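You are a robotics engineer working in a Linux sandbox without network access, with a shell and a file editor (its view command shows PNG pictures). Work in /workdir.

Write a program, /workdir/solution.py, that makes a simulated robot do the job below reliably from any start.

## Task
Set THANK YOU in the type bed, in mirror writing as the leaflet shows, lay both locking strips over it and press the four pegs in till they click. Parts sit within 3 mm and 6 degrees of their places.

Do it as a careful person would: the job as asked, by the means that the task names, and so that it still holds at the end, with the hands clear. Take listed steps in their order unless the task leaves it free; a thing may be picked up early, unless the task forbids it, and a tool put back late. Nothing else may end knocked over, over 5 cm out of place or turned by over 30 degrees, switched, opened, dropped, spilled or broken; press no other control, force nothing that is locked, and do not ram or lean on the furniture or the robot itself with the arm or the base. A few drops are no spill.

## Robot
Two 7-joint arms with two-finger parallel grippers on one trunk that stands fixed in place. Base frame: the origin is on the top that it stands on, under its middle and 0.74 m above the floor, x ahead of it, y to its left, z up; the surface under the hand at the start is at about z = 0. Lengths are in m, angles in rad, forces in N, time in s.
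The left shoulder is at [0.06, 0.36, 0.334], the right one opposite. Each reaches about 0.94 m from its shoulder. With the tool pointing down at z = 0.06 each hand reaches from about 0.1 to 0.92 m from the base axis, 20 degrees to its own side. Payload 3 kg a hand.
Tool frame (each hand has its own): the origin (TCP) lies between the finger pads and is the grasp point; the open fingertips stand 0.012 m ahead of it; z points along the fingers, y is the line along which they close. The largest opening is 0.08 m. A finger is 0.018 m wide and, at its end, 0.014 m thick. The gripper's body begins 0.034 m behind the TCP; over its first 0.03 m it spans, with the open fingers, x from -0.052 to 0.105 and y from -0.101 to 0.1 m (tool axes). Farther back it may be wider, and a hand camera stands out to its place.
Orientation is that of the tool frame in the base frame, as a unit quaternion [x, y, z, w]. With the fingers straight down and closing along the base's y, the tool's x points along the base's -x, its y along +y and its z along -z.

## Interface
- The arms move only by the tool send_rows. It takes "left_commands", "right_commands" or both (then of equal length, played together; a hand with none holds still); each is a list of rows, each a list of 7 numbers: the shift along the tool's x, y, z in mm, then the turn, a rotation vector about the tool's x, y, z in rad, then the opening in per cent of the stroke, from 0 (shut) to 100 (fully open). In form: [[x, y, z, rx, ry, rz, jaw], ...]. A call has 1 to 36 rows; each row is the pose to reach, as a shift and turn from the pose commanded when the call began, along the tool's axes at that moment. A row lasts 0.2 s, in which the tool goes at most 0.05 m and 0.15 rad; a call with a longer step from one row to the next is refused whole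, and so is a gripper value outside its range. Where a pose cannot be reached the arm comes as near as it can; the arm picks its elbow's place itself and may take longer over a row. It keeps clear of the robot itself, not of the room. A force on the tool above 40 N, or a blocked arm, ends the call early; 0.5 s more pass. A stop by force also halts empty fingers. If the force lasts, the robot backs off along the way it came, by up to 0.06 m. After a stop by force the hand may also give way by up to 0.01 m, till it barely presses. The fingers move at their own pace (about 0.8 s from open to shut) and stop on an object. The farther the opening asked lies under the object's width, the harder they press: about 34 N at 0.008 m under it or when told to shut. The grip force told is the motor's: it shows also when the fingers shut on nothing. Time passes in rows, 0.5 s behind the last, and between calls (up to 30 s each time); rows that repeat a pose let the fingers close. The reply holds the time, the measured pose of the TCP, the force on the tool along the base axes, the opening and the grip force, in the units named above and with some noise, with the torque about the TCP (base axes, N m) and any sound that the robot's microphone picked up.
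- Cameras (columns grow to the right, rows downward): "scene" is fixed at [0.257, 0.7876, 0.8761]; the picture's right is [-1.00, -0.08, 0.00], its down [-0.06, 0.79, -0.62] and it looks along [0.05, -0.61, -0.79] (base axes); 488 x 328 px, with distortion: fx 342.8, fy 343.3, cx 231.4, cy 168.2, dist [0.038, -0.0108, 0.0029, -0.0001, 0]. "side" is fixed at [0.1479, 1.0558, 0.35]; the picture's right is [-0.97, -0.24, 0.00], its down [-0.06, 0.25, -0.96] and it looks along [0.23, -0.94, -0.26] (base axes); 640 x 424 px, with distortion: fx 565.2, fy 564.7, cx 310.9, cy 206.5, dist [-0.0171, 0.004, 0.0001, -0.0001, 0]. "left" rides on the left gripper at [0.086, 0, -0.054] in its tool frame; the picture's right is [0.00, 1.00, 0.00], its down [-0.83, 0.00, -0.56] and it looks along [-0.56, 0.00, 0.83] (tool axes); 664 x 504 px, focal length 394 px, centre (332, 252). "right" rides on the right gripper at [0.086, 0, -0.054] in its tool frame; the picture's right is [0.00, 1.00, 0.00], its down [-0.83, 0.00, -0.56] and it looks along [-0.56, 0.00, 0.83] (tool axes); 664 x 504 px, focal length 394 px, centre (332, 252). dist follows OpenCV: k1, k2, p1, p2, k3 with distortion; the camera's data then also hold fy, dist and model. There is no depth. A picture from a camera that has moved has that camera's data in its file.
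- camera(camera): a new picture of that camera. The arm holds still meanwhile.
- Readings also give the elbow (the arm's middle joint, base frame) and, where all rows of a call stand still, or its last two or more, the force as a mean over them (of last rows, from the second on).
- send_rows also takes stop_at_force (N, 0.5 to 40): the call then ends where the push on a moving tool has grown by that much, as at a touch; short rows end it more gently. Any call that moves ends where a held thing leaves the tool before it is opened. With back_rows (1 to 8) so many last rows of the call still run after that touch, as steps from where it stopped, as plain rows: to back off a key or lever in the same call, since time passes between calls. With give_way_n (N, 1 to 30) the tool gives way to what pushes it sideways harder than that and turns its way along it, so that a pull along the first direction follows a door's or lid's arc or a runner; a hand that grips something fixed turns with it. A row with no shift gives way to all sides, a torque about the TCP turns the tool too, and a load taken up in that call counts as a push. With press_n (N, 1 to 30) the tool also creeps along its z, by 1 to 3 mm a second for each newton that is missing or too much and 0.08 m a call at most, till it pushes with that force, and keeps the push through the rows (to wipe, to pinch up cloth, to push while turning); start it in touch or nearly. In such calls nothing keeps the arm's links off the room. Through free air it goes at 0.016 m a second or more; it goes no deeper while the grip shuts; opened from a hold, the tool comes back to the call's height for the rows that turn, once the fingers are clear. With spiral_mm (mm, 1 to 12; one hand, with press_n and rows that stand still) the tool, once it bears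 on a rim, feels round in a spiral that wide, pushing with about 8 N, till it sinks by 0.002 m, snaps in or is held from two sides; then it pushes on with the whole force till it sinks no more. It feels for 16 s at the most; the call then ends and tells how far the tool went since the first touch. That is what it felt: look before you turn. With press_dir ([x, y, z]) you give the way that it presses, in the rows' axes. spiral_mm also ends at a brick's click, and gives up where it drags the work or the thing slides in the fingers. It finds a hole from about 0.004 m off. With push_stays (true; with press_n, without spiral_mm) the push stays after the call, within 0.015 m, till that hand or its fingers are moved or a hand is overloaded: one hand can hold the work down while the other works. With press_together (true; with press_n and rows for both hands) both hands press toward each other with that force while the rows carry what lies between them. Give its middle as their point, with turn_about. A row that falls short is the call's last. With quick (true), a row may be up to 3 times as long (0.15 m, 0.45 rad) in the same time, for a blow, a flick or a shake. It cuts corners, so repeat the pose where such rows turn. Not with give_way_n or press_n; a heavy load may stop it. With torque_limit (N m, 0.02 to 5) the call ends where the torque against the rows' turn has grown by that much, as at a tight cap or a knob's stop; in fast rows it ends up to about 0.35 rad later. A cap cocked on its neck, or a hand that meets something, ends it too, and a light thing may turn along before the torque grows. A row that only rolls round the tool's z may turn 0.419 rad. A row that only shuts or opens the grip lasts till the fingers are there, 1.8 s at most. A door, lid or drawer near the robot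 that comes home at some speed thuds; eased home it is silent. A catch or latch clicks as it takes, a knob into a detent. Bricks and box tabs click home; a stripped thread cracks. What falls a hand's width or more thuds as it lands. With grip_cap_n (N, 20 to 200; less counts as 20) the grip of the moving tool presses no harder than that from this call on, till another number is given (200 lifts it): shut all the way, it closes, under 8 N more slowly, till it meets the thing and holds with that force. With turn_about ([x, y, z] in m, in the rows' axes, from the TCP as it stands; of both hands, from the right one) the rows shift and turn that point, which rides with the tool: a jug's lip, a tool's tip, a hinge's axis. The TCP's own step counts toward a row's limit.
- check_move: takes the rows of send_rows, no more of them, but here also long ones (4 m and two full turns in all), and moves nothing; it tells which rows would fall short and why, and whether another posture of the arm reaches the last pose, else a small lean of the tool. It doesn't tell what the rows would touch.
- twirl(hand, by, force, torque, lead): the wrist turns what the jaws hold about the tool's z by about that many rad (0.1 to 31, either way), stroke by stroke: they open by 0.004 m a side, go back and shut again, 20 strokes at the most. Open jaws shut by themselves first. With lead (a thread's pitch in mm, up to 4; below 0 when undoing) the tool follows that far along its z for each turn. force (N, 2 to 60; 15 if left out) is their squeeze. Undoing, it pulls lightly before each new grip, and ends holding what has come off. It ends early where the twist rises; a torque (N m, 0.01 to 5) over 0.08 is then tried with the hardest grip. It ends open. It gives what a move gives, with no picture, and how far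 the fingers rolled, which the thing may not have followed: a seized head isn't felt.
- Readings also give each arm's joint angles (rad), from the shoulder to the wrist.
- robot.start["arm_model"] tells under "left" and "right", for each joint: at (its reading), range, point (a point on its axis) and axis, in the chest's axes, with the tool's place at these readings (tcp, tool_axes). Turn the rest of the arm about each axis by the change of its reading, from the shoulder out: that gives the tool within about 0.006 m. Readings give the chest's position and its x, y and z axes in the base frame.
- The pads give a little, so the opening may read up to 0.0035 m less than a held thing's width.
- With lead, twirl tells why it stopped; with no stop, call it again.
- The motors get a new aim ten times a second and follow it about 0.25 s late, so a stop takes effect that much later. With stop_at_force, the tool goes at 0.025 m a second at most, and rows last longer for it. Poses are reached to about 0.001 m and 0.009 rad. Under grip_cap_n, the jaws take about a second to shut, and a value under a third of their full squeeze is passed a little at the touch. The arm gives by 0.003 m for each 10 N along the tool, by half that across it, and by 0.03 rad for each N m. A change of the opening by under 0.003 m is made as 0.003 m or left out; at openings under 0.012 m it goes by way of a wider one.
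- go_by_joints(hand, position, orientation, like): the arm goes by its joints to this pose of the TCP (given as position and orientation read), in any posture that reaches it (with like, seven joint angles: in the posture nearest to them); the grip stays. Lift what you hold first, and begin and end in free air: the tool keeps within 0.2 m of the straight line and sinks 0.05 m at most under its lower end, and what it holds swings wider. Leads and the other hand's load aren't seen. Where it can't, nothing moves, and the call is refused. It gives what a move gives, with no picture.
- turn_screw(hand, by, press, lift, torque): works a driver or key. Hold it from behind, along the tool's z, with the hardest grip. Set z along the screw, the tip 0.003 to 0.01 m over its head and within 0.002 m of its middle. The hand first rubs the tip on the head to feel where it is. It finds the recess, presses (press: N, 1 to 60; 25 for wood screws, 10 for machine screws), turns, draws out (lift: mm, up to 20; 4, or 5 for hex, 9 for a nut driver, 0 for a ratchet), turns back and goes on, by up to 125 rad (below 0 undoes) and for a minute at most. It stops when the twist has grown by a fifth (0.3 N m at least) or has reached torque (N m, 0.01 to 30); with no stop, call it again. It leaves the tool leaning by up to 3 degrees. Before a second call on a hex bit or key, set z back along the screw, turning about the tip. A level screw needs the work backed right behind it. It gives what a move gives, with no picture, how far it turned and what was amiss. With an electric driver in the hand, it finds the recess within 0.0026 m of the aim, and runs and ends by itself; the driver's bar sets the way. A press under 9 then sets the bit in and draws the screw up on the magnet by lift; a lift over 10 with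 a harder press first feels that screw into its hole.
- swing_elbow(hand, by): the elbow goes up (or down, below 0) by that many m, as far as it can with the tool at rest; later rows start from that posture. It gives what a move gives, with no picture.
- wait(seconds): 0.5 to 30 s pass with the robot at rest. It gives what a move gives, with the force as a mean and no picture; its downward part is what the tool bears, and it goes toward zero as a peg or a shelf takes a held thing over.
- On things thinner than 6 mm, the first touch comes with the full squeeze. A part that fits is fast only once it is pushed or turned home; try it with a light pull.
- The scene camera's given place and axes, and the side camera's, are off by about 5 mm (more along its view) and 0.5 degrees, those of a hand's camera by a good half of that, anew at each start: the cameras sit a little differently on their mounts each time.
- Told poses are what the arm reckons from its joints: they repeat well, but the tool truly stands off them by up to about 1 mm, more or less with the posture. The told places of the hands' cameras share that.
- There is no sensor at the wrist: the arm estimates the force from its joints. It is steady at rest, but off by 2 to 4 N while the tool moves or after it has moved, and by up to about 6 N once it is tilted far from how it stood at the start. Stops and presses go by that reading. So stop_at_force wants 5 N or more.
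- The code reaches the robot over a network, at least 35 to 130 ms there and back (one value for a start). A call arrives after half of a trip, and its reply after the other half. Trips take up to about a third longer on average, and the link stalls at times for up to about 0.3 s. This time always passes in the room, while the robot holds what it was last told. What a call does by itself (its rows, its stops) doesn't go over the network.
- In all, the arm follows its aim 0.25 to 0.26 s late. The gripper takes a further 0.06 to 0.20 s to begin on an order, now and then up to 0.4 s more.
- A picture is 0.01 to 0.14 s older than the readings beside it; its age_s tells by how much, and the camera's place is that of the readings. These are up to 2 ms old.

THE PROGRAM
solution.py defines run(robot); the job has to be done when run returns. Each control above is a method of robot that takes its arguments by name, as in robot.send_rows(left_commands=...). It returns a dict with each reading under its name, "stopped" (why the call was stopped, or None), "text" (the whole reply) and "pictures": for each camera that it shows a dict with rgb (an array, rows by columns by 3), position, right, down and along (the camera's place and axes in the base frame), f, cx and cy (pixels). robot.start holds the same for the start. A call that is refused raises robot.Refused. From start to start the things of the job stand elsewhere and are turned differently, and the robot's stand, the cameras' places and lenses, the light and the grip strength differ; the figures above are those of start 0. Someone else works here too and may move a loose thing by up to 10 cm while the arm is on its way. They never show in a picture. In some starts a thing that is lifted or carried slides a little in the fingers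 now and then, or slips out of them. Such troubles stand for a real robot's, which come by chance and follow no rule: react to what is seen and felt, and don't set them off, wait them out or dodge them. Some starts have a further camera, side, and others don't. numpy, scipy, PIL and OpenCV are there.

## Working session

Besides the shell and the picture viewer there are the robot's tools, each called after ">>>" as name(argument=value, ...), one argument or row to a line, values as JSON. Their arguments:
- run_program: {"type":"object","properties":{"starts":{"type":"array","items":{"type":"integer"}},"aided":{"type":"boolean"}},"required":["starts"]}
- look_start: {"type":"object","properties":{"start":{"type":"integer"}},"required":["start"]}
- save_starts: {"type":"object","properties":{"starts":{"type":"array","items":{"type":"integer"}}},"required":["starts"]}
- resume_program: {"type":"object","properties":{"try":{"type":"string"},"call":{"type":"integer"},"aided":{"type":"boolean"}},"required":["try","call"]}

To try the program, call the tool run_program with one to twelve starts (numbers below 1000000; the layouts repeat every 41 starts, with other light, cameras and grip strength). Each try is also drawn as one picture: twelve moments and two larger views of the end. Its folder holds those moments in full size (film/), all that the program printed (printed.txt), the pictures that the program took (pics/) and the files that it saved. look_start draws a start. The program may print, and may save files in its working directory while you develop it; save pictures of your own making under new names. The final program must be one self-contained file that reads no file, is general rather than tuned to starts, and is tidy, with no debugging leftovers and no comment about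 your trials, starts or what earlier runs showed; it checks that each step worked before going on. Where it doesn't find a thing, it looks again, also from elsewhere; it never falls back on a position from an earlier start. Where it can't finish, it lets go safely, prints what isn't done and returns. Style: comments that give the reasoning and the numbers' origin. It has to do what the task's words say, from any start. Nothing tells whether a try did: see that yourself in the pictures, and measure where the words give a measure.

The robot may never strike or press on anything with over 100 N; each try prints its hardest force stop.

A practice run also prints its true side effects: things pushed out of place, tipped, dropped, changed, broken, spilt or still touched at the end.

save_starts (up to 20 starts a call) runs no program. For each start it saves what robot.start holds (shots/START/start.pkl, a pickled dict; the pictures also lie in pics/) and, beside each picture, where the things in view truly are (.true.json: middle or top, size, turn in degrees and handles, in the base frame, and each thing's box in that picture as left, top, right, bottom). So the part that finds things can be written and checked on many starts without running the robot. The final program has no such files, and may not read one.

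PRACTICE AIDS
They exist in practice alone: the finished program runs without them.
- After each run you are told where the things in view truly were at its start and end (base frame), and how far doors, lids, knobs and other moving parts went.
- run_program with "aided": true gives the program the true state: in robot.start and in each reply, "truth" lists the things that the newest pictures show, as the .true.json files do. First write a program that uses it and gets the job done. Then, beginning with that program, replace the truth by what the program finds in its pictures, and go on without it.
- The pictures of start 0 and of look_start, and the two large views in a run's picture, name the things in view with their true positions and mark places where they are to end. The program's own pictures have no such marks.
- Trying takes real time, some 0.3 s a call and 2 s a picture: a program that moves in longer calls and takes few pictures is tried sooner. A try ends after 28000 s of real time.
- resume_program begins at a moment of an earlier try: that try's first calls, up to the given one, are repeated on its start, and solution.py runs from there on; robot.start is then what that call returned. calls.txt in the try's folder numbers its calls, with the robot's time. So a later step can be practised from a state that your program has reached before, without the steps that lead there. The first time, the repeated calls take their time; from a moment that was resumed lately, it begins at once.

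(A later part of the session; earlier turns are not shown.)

```bash
cd /workdir && ls && wc -l src/* dev/*.py && cat src/p1_geometry.py
```

```text
dev
pics
runs
shots
solution.py
src
start0
summ.py
   339 src/p1_geometry.py
   363 src/p2_arm.py
   597 src/p3_vision.py
   179 src/p4_plan.py
   351 src/p5_job.py
    55 dev/ba.py
    48 dev/ba2.py
    41 dev/base0.py
    25 dev/beds.py
     5 dev/build.py
    36 dev/elb.py
    81 dev/lib.py
    16 dev/m1.py
    17 dev/m2.py
    14 dev/mont.py
    24 dev/pr.py
    25 dev/pr2.py
    13 dev/resume.py
    12 dev/t1.py
    13 dev/t2.py
    14 dev/t3.py
    13 dev/t4.py
    22 dev/t5.py
    22 dev/t6.py
    15 dev/t7.py
    23 dev/t8.py
    35 dev/tail_collect.py
    81 dev/tail_log.py
    25 dev/tail_probe.py
    15 dev/tail_save.py
    21 dev/tail_x.py
     7 dev/truth.py
    19 dev/util.py
  2566 total
"""Set THANK YOU in the type bed, lay both locking strips over it and peg them down.

Outline:
  1. The hand cameras look over the table and find the bed, the leaflet and the parts.
     Each camera's mount is then calibrated on the bed's pockets.
  2. The blocks, the strips and the pegs go in, in the leaflet's order. Every part is
     measured just before it is gripped, again in the fingers together with its place, and
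     once more after it is let go.
  3. A part that no arm can take straight to its place is first put down in a free spot.
  4. The pegs lie on their sides: one hand holds the shank and the other takes the head.

Lengths are in m unless multiplied by MM. Sizes of the parts, the hand and the stand were
measured in calibrated hand-camera pictures, to about 0.2 mm for the parts and 3 mm for the rest.
"""
import itertools
from collections import namedtuple
from functools import cache, cached_property

import cv2
import numpy as np
from scipy.ndimage import gaussian_filter1d
from scipy.optimize import least_squares
from scipy.spatial.distance import cdist
from scipy.spatial.transform import Rotation

MM = 1e-3
DEG = np.pi / 180
SIDES = ("left", "right")


class Setback(Exception):
    """A step did not work out. The job looks at the table again and tries anew."""


class Lost(Setback):
    """A part is not where it should be; it was last known to be at `place`."""

    def __init__(self, part, place, reason):
        super().__init__(f"{part} {reason}")
        self.part, self.place = part, place


# ---------------------------------------------------------------- poses (4 x 4 matrices)

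def shift(x=0.0, y=0.0, z=0.0):
    pose = np.eye(4)
    pose[:3, 3] = x, y, z
    return pose


def turn(axis, angle):
    i, j = {"x": (1, 2), "y": (2, 0), "z": (0, 1)}[axis]
    pose = np.eye(4)
    pose[i, i] = pose[j, j] = np.cos(angle)
    pose[j, i], pose[i, j] = np.sin(angle), -np.sin(angle)
    return pose


def from_twist(twist):
    """Pose from a shift and a rotation vector."""
    pose = shift(*twist[:3])
    pose[:3, :3] = cv2.Rodrigues(np.array(twist[3:6], float))[0]
    return pose


def to_twist(pose):
    return np.r_[pose[:3, 3], Rotation.from_matrix(pose[:3, :3]).as_rotvec()]


def inverse(pose):
    result = np.eye(4)
    result[:3, :3] = pose[:3, :3].T
    result[:3, 3] = -pose[:3, :3].T @ pose[:3, 3]
    return result


def apply(pose, points):
    return np.asarray(points, float) @ pose[:3, :3].T + pose[:3, 3]


def apart(a, b):
    """Distance and angle between two poses."""
    twist = to_twist(inverse(a) @ b)
    return np.linalg.norm(twist[:3]), np.linalg.norm(twist[3:])


def wrap(angle):
    return (angle + np.pi) % (2 * np.pi) - np.pi


def flat(x, y, yaw=0.0, z=0.0):
    return shift(x, y, z) @ turn("z", yaw)


def heading(pose):
    return np.arctan2(pose[1, 0], pose[0, 0])


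def tool_pose(position, yaw=0.0, pitch=0.0, roll=0.0):
    """Fingers down. At yaw 0 the camera is on the robot's side; a positive pitch raises it."""
    return (shift(*position) @ turn("z", yaw) @ turn("x", roll) @ turn("y", pitch)
            @ np.diag([-1.0, 1.0, -1.0, 1.0]))


def tool_angles(pose):
    """Yaw, pitch and roll as tool_pose takes them."""
    yaw, roll, pitch = Rotation.from_matrix(pose[:3, :3] * [-1, 1, -1]).as_euler("ZXY")
    return yaw, pitch, roll


def between(a, b, step=0.03, turn_step=0.12):
    """Poses along the straight way from a (left out) to b."""
    twist = to_twist(inverse(a) @ b)
    count = max(np.linalg.norm(twist[:3]) / step, np.linalg.norm(twist[3:]) / turn_step, 1)
    count = int(np.ceil(count))
    return [a @ from_twist(twist * k / count) for k in range(1, count + 1)]


# ---------------------------------------------------------------- the things of the job
# Bed frame: origin on the table under its middle, x along the rows to the reader's right,
# y toward the long row. Blocks and strips: origin in the middle of the underside, a block's
# y is its letter's "up". Pegs: origin under the head, z toward the head's top.

BED_SIZE = (220 * MM, 124 * MM)
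BED_TOP = 22 * MM
POCKET_SIZE = (25 * MM, 29 * MM)
POCKET_DEPTH = 10 * MM
PITCH = 30 * MM
ROW_Y = {"long": 29 * MM, "short": -29 * MM}
SOCKET_TOP = BED_TOP + 4 * MM
SOCKET_RADII = (4.6 * MM, 9.85 * MM)
# The leaflet's view from above, left to right: both words run backwards.
ROW_TEXT = {"long": "KNAHT", "short": "UOY"}
HOLE_X = {"long": 90 * MM, "short": 60 * MM}

FOOT = (24 * MM, 28 * MM, 14 * MM)
BODY = (20 * MM, 24 * MM, 35 * MM)
BLOCK_TOP = 38 * MM
STRIP_LENGTH = {"long": 204 * MM, "short": 144 * MM}
STRIP_WIDTH, STRIP_THICK = 38 * MM, 8 * MM
WINDOW = (21.5 * MM, 25.5 * MM)
HEAD_RADIUS, SHANK_RADIUS, PEG_HALF = 9 * MM, 4 * MM, 12 * MM
RACK_SIZE = (170 * MM, 30 * MM, 20 * MM)
LEAFLET_WIDTH, LEAFLET_HEIGHT, LEAFLET_LEAN = 0.42, 0.265, 28 * DEG


def pocket_places(row):
    count = len(ROW_TEXT[row])
    return [((k - (count - 1) / 2) * PITCH, ROW_Y[row]) for k in range(count)]


LETTER_PLACE = {letter: shift(x, y, BED_TOP - POCKET_DEPTH) for row in ROW_TEXT
                for letter, (x, y) in zip(ROW_TEXT[row], pocket_places(row))}
STRIP_PLACE = {row: shift(0, y, SOCKET_TOP) for row, y in ROW_Y.items()}
PEG_PLACES = [STRIP_PLACE[row] @ shift(end * HOLE_X[row], 0, STRIP_THICK)
              for row in ROW_Y for end in (-1, 1)]

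# A solid is a box with the given half sizes, grown all round by `pad`.
Solid = namedtuple("Solid", "pose half pad")


def solid(pose, size, low=0.0, pad=0.0):
    """A box that stands on the frame's plane z = low and ends at z = size[2]."""
    half = np.array([size[0], size[1], size[2] - low]) / 2
    return Solid(pose @ shift(z=low + half[2]), half, pad)


def slab(size, heights, x=0.0, y=0.0):
    """The corners of a box."""
    return np.array([(x + i * size[0] / 2, y + j * size[1] / 2, z)
                     for i in (-1, 1) for j in (-1, 1) for z in heights])


def disc(radius, heights, x=0.0, y=0.0, corners=32):
    """Points on the rims of a cylinder."""
    return np.array([(x + radius * np.cos(a), y + radius * np.sin(a), z)
                     for a in np.arange(corners) * 2 * np.pi / corners for z in heights])


class Part:
    """A loose thing: a letter block (named by its letter), a strip ("long", "short") or a peg."""

    def __init__(self, name, pose, seen_from=np.inf):
        self.name = name
        self.kind = "peg" if name == "peg" else "strip" if name in ROW_Y else "block"
        self.pose = pose
        self.seen_from = seen_from   # the camera's distance when the pose was taken
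        self.placed = False
        self.bad_grasps = []         # (arm, tool pose) that did not work where it lies

    def __str__(self):
        return {"peg": "a peg", "strip": f"the {self.name} strip"}.get(self.kind, f"block {self.name}")

    def on_table(self):
        """Whether it rests on the table the way the parts are laid out."""
        upright, height = self.pose[2, 2:]
        if self.kind == "peg":
            return abs(upright) < 0.08 and abs(height - HEAD_RADIUS) < 3 * MM
        return upright > 0.997 and abs(height) < 3 * MM

    def solids(self, pose=None, pad=0.0):
        pose = self.pose if pose is None else pose
        if self.kind == "block":
            return [solid(pose, FOOT, pad=pad), solid(pose, (*BODY[:2], BLOCK_TOP), pad=pad)]
        if self.kind == "strip":
            return [solid(pose, (STRIP_LENGTH[self.name], STRIP_WIDTH, STRIP_THICK), pad=pad)]
        return [solid(pose, (2 * HEAD_RADIUS, 2 * HEAD_RADIUS, PEG_HALF), pad=pad),
                solid(pose, (2 * SHANK_RADIUS, 2 * SHANK_RADIUS, 0), -PEG_HALF, pad)]

    def points(self):
        """Points along the part's edges, in its own frame, to test it against other things."""
        if self.kind == "peg":
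            return np.vstack([disc(HEAD_RADIUS, (0, PEG_HALF), corners=8),
                              disc(SHANK_RADIUS, [-PEG_HALF], corners=8)])
        points = []
        for box in self.solids(np.eye(4)):
            steps = [np.linspace(-h, h, int(h / (12 * MM)) + 2) for h in box.half]
            points += list(apply(box.pose, list(itertools.product(*steps))))
        return np.array(points)


# ---------------------------------------------------------------- the hand and the stand

FINGER_TIP = 12 * MM
CAMERA_IN_TOOL = np.array([[0, -0.8263, -0.5633, 0.086], [1, 0, 0, 0],
                           [0, -0.5633, 0.8263, -0.054], [0, 0, 0, 1]])
LOOK_DOWN = np.arctan2(0.5633, 0.8263)  # the pitch at which the camera looks straight down


def grid_spheres(xs, ys, zs, radius):
    return [(x, y, z, radius) for x in xs for y in ys for z in zs]


# Spheres (x, y, z, radius; mm, tool axes) that fill the hand. A finger's y counts from its pad.
FINGER_SPHERES = MM * np.array(
    grid_spheres((-6, 0, 6), (3, 11.5), (9, -2), 3) + grid_spheres((-4, 4), (13,), (-11,), 6)
    + grid_spheres((-4, 4), (19,), (-22,), 8))
HAND_SPHERES = MM * np.array(
    grid_spheres((-11, 11), range(-92, 93, 23), (-44,), 10)          # underside of the body
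    + grid_spheres((0,), range(-80, 81, 32), (-66, -100), 23)        # body
    + grid_spheres((-47,), (-14, 0, 14), (-50, -78), 6)              # box on the back
    + [(93, 0, -66, 20), (68, 0, -76, 9), (46, 0, -85, 9)]           # camera and its stalk
    + grid_spheres((0,), (0,), (-135, -175, -215, -255), 48)         # wrist
    + [(45, -45, -135, 28)])                                         # handle on the wrist


def hand_spheres(opening):
    finger = FINGER_SPHERES + [0, opening / 2, 0, 0]
    return np.vstack([finger, finger * [1, -1, 1, 1], HAND_SPHERES])


def stand_solids(shoulders):
    """The mast at the origin (foot, bracket, slanting pole) and the two arms' pedestals.
    The robot will not let a hand within 0.09 m of a pedestal's axis."""
    pad = 5 * MM
    solids = [Solid(shift(z=0.01), np.array([0.01, 0.01, 0.035]), 0.04 + pad),
              solid(shift(-0.015), (0.17, 0.054, 0.109), 0.087, pad),
              Solid(shift(z=0.1) @ turn("y", -0.23) @ shift(z=0.4), np.array([0, 0, 0.4]), 0.025)]
    for x, y, z in shoulders:
        solids += [Solid(shift(x, y, z / 2), np.array([0, 0, z / 2]), 0.09 + pad),
                   Solid(shift(x, y, z), np.zeros(3), 0.105 + pad),
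                   solid(shift(x - 0.07, y), (0.17, 0.19, 0.02), pad=pad),
                   solid(shift(x - 0.07, y), (0.15, 0.14, 0.09), pad=pad)]
    return solids


def leaflet_solids(leaflet):
    """The leaning board and the wall. The frame lies under the middle of the board's front
    edge, with y toward the wall, which is 0.21 m behind that edge and bears a pin board
    and, from 0.85 m up, a shelf."""
    length = LEAFLET_HEIGHT / np.cos(LEAFLET_LEAN)
    board = leaflet @ turn("x", -LEAFLET_LEAN) @ shift(y=0.005)
    return [solid(board, (LEAFLET_WIDTH, 0.01, length), pad=7 * MM),
            solid(leaflet @ shift(y=0.13), (LEAFLET_WIDTH, 0.1, 0.14), pad=7 * MM),
            solid(leaflet @ shift(y=0.1), (LEAFLET_WIDTH, 0.2, 0.004), pad=3 * MM),
            solid(leaflet @ shift(y=0.68), (4.0, 1.0, 2.0), -1.0),
            solid(leaflet @ shift(y=0.45), (4.0, 1.0, 2.0), 0.84)]


class Obstacles:
    """Solids and spheres, stacked for quick distance tests."""

    def __init__(self, solids, spheres=None):
        frames = np.array([inverse(s.pose) for s in solids])
        self.axes = frames[:, :3, :3].transpose(0, 2, 1)
        self.offsets = frames[:, None, :3, 3]
        self.halves = np.array([s.half for s in solids])[:, None]
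        self.pads = np.array([s.pad for s in solids])[:, None]
        self.spheres = spheres

    def gap(self, spheres):
        """Least distance from any of these spheres; negative where they overlap."""
        beyond = np.abs(spheres[:, :3] @ self.axes + self.offsets) - self.halves
        outside = np.sqrt((np.maximum(beyond, 0) ** 2).sum(2)) + np.minimum(beyond.max(2), 0)
        gap = (outside - self.pads - spheres[:, 3]).min()
        return gap if self.spheres is None else min(gap, sphere_gap(spheres, self.spheres))


def sphere_gap(a, b):
    return (cdist(a[:, :3], b[:, :3]) - a[:, 3:] - b[:, 3]).min()


def moved_spheres(pose, spheres):
    return np.c_[apply(pose, spheres[:, :3]), spheres[:, 3]]


def as_spheres(points, radius=0.0):
    return np.c_[points, np.full(len(points), radius)]


class Table:
    """What is known of the work place."""

    def __init__(self, stand):
        self.stand = stand
        self.bed = self.leaflet = self.rack = None
        self.parts = []

    def part_at(self, name, place):
        """The part that has been set at this place of the bed, if any."""
        home = (self.bed @ place)[:3, 3]
        return next((part for part in self.parts if part.placed and part.name == name
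                     and np.linalg.norm(part.pose[:3, 3] - home) < 0.01), None)

    def tall_solids(self):
        return self.stand + ([] if self.leaflet is None else leaflet_solids(self.leaflet))

    def solids(self, without=()):
        solids = self.tall_solids()
        if self.bed is not None:
            solids.append(solid(self.bed, (*BED_SIZE, BED_TOP)))
            solids += [solid(self.bed @ shift(*place[:2, 3]), (0.02, 0.02, SOCKET_TOP))
                       for place in PEG_PLACES]
        if self.rack is not None:
            solids.append(solid(self.rack, RACK_SIZE, pad=MM))
        for part in self.parts:
            if part not in without:
                solids += part.solids()
        return solids
```

```bash
cd /workdir && cat src/p2_arm.py
```

```text
# ---------------------------------------------------------------- one arm

class Kinematics:
    """An arm's joints, from the robot's own arm model.

    The robot follows rows with the least joint motion, so the same rule predicts its posture.
    """

    # Kept from the joints' ends, in rad; the elbow is close to its end in all near work.
    MARGIN = np.array([0.1, 0.1, 0.1, 0.03, 0.1, 0.1, 0.08])

    def __init__(self, model, chest):
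        self.zero = np.array(model["at"])
        self.low, self.high = np.array(model["range"]).T + [self.MARGIN, -self.MARGIN]
        self.points = apply(chest, model["point"])
        self.axes = np.array(model["axis"]) @ chest[:3, :3].T
        self.axes /= np.linalg.norm(self.axes, axis=1, keepdims=True)
        self.cross = np.array([np.cross(np.eye(3), axis) for axis in self.axes])
        self.tool = shift(*model["tcp"])
        self.tool[:3, :3] = Rotation.from_matrix(np.array(model["tool_axes"]).T).as_matrix()
        self.tool = chest @ self.tool
        self.shoulder = self.points[0]
        # The left arm's readings count the other way round the upright axes.
        self.sense = np.sign(self.axes[0, 2])

    def forward(self, joints):
        """The tool's pose, and a point and the direction of each joint's axis."""
        change = (joints - self.zero)[:, None, None]
        links = np.tile(np.eye(4), (8, 1, 1))
        links[1:, :3, :3] += (np.sin(change) * self.cross
                              + (1 - np.cos(change)) * (self.cross @ self.cross))
        links[1:, :3, 3] = self.points - (links[1:, :3, :3] @ self.points[..., None])[..., 0]
        for k in range(2, 8):
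            links[k] = links[k - 1] @ links[k]
        points = (links[:7, :3, :3] @ self.points[..., None])[..., 0] + links[:7, :3, 3]
        axes = (links[:7, :3, :3] @ self.axes[..., None])[..., 0]
        return links[7] @ self.tool, points, axes

    def step_to(self, joints, goal):
        """Joints for a nearby pose, or None."""
        for _ in range(8):
            pose, points, axes = self.forward(joints)
            error = np.concatenate([goal[:3, 3] - pose[:3, 3],
                                    cv2.Rodrigues(goal[:3, :3] @ pose[:3, :3].T)[0][:, 0]])
            if np.abs(error).max() < 5e-4:
                return joints
            jacobian = np.vstack([np.cross(axes, pose[:3, 3] - points).T, axes.T])
            step = jacobian.T @ np.linalg.solve(jacobian @ jacobian.T + 1e-4 * np.eye(6), error)
            joints = joints + step / max(1.0, np.abs(step).max() / 0.5)
        return None

    def allowed(self, joints, slack=0.0):
        # Under 0.75 rad at the elbow the arm is nearly stretched and no longer exact.
        return (joints is not None and joints[3] > 0.75
                and (joints > self.low - slack).all() and (joints < self.high + slack).all())

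    def polar(self, pose, joints=None):
        """Bearing, radius and height from the shoulder, twist against the bearing, pitch, roll.
        The twist is counted as the last joint has it, so moving in these terms never winds
        the wrist past its end."""
        x, y = pose[:2, 3] - self.shoulder[:2]
        bearing = np.arctan2(y, x)
        yaw, pitch, roll = tool_angles(pose)
        wrist = (self.low[6] + self.high[6]) / 2 if joints is None else joints[6]
        twist = wrap(yaw - bearing + self.sense * wrist) - self.sense * wrist
        return np.array([bearing, np.hypot(x, y), pose[2, 3], twist, pitch, roll])

    def from_polar(self, polar):
        bearing, radius, height, twist, pitch, roll = polar
        x, y = self.shoulder[:2] + radius * np.array([np.cos(bearing), np.sin(bearing)])
        return tool_pose((x, y, height), bearing + twist, pitch, roll)

    def sweep(self, a, b, coarse=1.0):
        """Poses from polar place a (left out) to b, each within one row of the last."""
        change = b - a
        length = np.linalg.norm([change[0] * max(a[1], b[1]), change[1], change[2]])
        angle = np.linalg.norm([change[0] + change[3], change[4]]) + abs(change[5])
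        count = int(np.ceil(max(length / 0.035 / coarse, angle / 0.13 / coarse, 1)))
        return [self.from_polar(a + change * k / count) for k in range(1, count + 1)]

    def posture(self, goal):
        """Joints for this pose with the elbow upright, or None."""
        end = self.polar(goal)
        # A half-bent arm at the goal's bearing and twist is near every working posture.
        joints = np.array([self.sense * end[0], 0, 0, 2.3, 0, 0.84, -self.sense * end[3]])
        for pose in self.sweep(self.polar(self.forward(joints)[0], joints), end, coarse=3):
            joints = self.step_to(joints, pose)
            if joints is None:
                return None
        return joints if self.allowed(joints) else None

    def link_spheres(self, joints):
        """Spheres round the shoulder and upper arm (the first 5), the elbow and the forearm."""
        _, points, axes = self.forward(joints)
        shoulder, upper, elbow, wrist = points[1], points[2], points[3], points[5]
        centres = [shoulder + s * axes[1] for s in (-0.07, 0.07)]
        centres += [shoulder + s * (upper - shoulder) for s in (0.25, 0.5, 0.75)]
        centres += [elbow + s * axes[3] for s in (-0.06, 0.06)]
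        centres += [wrist - s * self.sense * axes[4] for s in (0.1, 0.2, 0.3)]
        centres += [wrist + s * axes[5] for s in (-0.03, 0.03, 0.075)]
        return as_spheres(centres, 0.06)


ARM_GAP = 0.04       # kept between the two arms; the robot itself stops them at about 0.02 m
JAW_ROOM = 11 * MM   # the jaws open this much wider than a part to take it or leave it


class Arm:
    """Plans and commands the moves of one arm, and keeps track of what it holds."""

    def __init__(self, job, side):
        self.job, self.side = job, side
        start = job.robot.start
        chest = shift(*start["chest position"])
        chest[:3, :3] = np.array(start["chest axes"]).T
        self.model = Kinematics(start["arm_model"][side], chest)
        self.outward = 1 if side == "left" else -1   # the sign of y on its own side
        self.opening = self.width                    # as last asked for
        self.mount = np.eye(4)   # the camera's true place, seen from its told place
        self.bed = None          # the bed's pose as this arm reckons it
        self.held = None         # the part in the fingers
        self.grasp = None        # how it was taken
        self.in_hand = None      # and its pose in the tool frame

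    def read(self, name):
        return np.array(self.job.reply[f"{self.side}_{name}"], float)

    @property
    def other(self):
        return next(arm for arm in self.job.arms if arm is not self)

    @property
    def pose(self):
        pose = shift(*self.read("position"))
        pose[:3, :3] = Rotation.from_quat(self.read("orientation")).as_matrix()
        return pose

    @property
    def joints(self):
        return self.read("joint angles")

    @property
    def width(self):
        return float(self.read("grip_width"))

    # -- commands

    def rows(self, poses):
        """Rows count from the measured pose, so each call makes up for the lag of the last."""
        origin, jaw = inverse(self.pose), float(np.clip(self.opening / 0.08 * 100, 0, 100))
        return {f"{self.side}_commands": [
            [*map(float, to_twist(origin @ pose) * [1e3, 1e3, 1e3, 1, 1, 1]), jaw] for pose in poses]}

    def allows(self, poses):
        """Ask the robot whether it would get through these poses."""
        picked = poses[::-int(np.ceil(len(poses) / 36))][::-1]
        return f"{self.side} hand would fall short" not in self.job.robot.check_move(
            **self.rows(picked))

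    def send(self, poses, **options):
        """Run through these poses, one a row. Returns why the arm stopped early, or None."""
        # 20 rows turn less than half a turn, so their rotation vectors do not flip.
        for first in range(0, len(poses), 20):
            batch = poses[first:first + 20]
            lead_in = between(self.pose, batch[0], 0.045, 0.145)[:-1]
            if len(lead_in) > 1:
                return "it fell short"
            stopped = self.job.call("send_rows", **self.rows(lead_in + batch), **options)["stopped"]
            if self.held and self.width < self.grasp.width - 4 * MM:
                part, self.held, place = self.held, None, self.pose[:3, 3]
                self.move(shift(z=0.04) @ self.pose)   # it may have come to rest close by
                raise Lost(part, place, f"slipped out of the {self.side} hand")
            if stopped:
                return stopped
        return None

    def move(self, goal, step=0.03, **options):
        """Straight to the goal, and one row more to settle."""
        return self.send(between(self.pose, goal, step) + [goal], **options)

    def settle(self, goal):
        """Friction in the joints leaves up to 1 mm; nudging halves that."""
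        for _ in range(3):
            distance, angle = apart(self.pose, goal)
            if distance < 0.35 * MM and angle < 0.006:
                break
            self.move(goal)

    def set_jaw(self, opening):
        self.opening = opening
        self.send([self.pose] * 2)

    def grip(self, part, grasp, in_hand):
        """Shut the jaws; returns whether they stopped at the part's width."""
        opening = self.opening
        self.set_jaw(0.0)
        # The pads give, so the opening reads up to 3.5 mm under the part's width.
        if not -3.5 * MM < self.width - grasp.width < 2 * MM:
            self.set_jaw(opening)
            return False
        # The pads have turned the part square to them and pushed it to the middle.
        x, _, z, _, swivel, _ = to_twist(in_hand @ grasp.tool)
        self.in_hand = shift(x, 0, z) @ turn("y", swivel) @ inverse(grasp.tool)
        self.held, self.grasp = part, grasp
        return True

    def release(self, room=JAW_ROOM):
        self.held = None
        self.set_jaw(self.grasp.width + room)

    def look(self):
        picture = self.job.robot.camera(camera=self.side)["pictures"][self.side]
        return View(picture, self)

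    # -- clearance

    def fingers(self):
        """The fingers as convex pieces in the base frame."""
        pad = slab((18 * MM, 15 * MM), (-5 * MM, FINGER_TIP), 0, 7 * MM)
        stem = np.vstack([slab((19 * MM, 13 * MM), [-3 * MM], 0, 9 * MM),
                          slab((24 * MM, 20 * MM), [-36 * MM], 0, 19 * MM)])
        return [apply(self.pose, (piece + [0, self.width / 2, 0]) * [1, sign, 1])
                for piece in (pad, stem) for sign in (-1, 1)]

    def hand(self):
        """Spheres of the hand and its load, in the tool frame."""
        spheres = hand_spheres(self.width)
        if self.held is None:
            return spheres
        return np.vstack([spheres, as_spheres(apply(self.in_hand, self.held.points()))])

    def spheres(self, pose=None, joints=None):
        """The whole arm, as it stands or as it would stand."""
        if pose is None:
            pose, joints = self.pose, self.joints
        return np.vstack([self.model.link_spheres(joints), moved_spheres(pose, self.hand())])

    def gap(self, obstacles, hand, pose, joints):
        """Clearance of hand and arm from the obstacles, and of the hand from its own arm."""
        links, hand = self.model.link_spheres(joints), moved_spheres(pose, hand)
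        return min(obstacles.gap(np.vstack([hand, links[4:]])), sphere_gap(hand, links[:5]))

    def travel_obstacles(self, spheres=None):
        # Unseen or moved parts are allowed for by a slab over the whole table, a block high.
        slab = solid(np.eye(4), (4.0, 4.0, BLOCK_TOP), -1.0)
        return Obstacles(self.job.table.solids(without=[self.held, self.other.held]) + [slab],
                         spheres)

    # -- routes

    def route(self, goal, obstacles):
        """Poses and joints of a free way to the goal, or None."""
        model, hand = self.model, self.hand()
        final = model.posture(goal)
        if final is None:
            return None
        ends = [(pose[:3, 3], self.gap(obstacles, hand, pose, joints))
                for pose, joints in ((self.pose, self.joints), (goal, final))]

        def needed(pose):
            # Ends that are tight by themselves are left and reached at a widening gap.
            return min(12 * MM, *(gap - 1.5 * MM + 0.08 * np.linalg.norm(pose[:3, 3] - place)
                                  for place, gap in ends))

        def trace(places):
            joints, way = self.joints, []
            for a, b in zip(places, places[1:]):
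                for pose in model.sweep(a, b):
                    joints = model.step_to(joints, pose)
                    if (not model.allowed(joints, slack=0.8 * model.MARGIN)
                            or self.gap(obstacles, hand, pose, joints) < needed(pose)):
                        return None
                    way.append((pose, joints))
            return way

        start, end = model.polar(self.pose, self.joints), model.polar(goal)
        ways = (trace([start, *stops, end]) for stops in detours(start, end))
        return next((way for way in ways if way), None)

    def travel(self, goal, keep_free=None, past_other=False):
        """Go to a pose in free air. The other arm makes room, also round the spheres of
        keep_free, unless it has to stay or has nowhere to go: then the way leads past it."""
        self.right_elbow()
        way = None if past_other else self.route(goal, self.travel_obstacles())
        if way:
            swept = [self.spheres(*stop) for stop in way[::-2]]
            swept = np.vstack(swept + ([] if keep_free is None else [keep_free]))
            if sphere_gap(swept, self.other.spheres()[2:]) < ARM_GAP:
                past_other = not self.other.park(swept)
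        if past_other:
            way = self.route(goal, self.travel_obstacles(self.other.spheres() + [0, 0, 0, 5 * MM]))
        if way is None:
            raise Setback(f"the {self.side} hand has no free way to {goal[:3, 3].round(2)}")
        self.follow([pose for pose, _ in way])

    def follow(self, poses):
        stopped = self.send(poses + poses[-1:])
        distance, angle = apart(self.pose, poses[-1])
        if stopped or distance > 6 * MM or angle > 0.04:
            raise Setback(f"the {self.side} hand did not get there: {stopped or 'it fell short'}")

    def park(self, keep_free=None):
        """Fold the arm up near its own shoulder, as clear of the given spheres as it can be.
        Returns whether that is clear enough."""
        present = self.other.spheres()
        keep_free = present if keep_free is None else np.vstack([keep_free, present])
        obstacles, hand, choices = self.travel_obstacles(), self.hand(), []
        places = itertools.product(((0.33, 0.42), (0.33, 0.25)), (35, 0, 70, -30, 100, -55))
        for (radius, height), bearing in places:
            goal = self.model.from_polar([self.outward * bearing * DEG, radius, height, 0, 0, 0])
            joints = self.model.posture(goal)
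            if joints is not None and self.gap(obstacles, hand, goal, joints) > 0.025:
                room = sphere_gap(self.spheres(goal, joints)[2:], keep_free)
                choices.append((min(room, 2 * ARM_GAP), goal))
        self.right_elbow()
        for room, goal in sorted(choices, key=lambda choice: -choice[0]):
            way = self.route(goal, self.travel_obstacles(present + [0, 0, 0, 5 * MM]))
            if way:
                self.follow([pose for pose, _ in way])
                return room >= ARM_GAP
        return False

    def right_elbow(self):
        """Moving to and fro swings the elbow sideways bit by bit; plans take it as upright."""
        pose, joints = self.pose, self.joints
        upright = self.model.posture(pose)
        if upright is None or pose[2, 3] < 0.07:
            return
        elbows = [self.model.forward(q)[1][3] for q in (joints, upright)]
        if np.linalg.norm(elbows[0] - elbows[1]) < 0.05:
            return
        obstacles, hand = self.travel_obstacles(self.other.spheres()), self.hand()
        on_the_way = np.linspace(joints, upright, 9)
        if all(self.gap(obstacles, hand, self.model.forward(q)[0], q) > 0.02 for q in on_the_way):
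            self.job.call("go_by_joints", hand=self.side, like=upright.tolist(),
                          position=self.read("position").tolist(),
                          orientation=self.read("orientation").tolist())


def detours(start, end):
    """Lists of polar places to pass on the way, the plainest first."""
    def at(place, height, radius=None):
        if radius is None:
            return np.r_[place[:2], height, place[3:]]
        return np.array([place[0], radius, height, place[3], 0.0, 0.0])

    yield []
    top = max(start[2], end[2])
    for height in (top, top + 0.05, top + 0.13, top + 0.25):
        yield [at(start, height), at(end, height)]
    for radius, height in ((0.4, 0.18), (0.35, 0.34), (0.5, 0.2), (0.45, 0.38), (0.32, 0.55)):
        middle = [at(start, height, radius), at(end, height, radius)]
        yield middle
        yield [at(start, start[2] + 0.06), *middle, at(end, end[2] + 0.06)]
    # Last, random places round the straight way; the seed only makes a plan repeatable.
    random = np.random.default_rng(0)
    spread = np.array([0.25, 0.08, 0.12, 0.4, 0.2, 0.1])
    for _ in range(120):
        shares = np.sort(random.random(2))
        yield [start + share * (end - start) + spread * random.normal(size=6) + [0, 0, 0.1, 0, 0, 0]
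               for share in shares]
```

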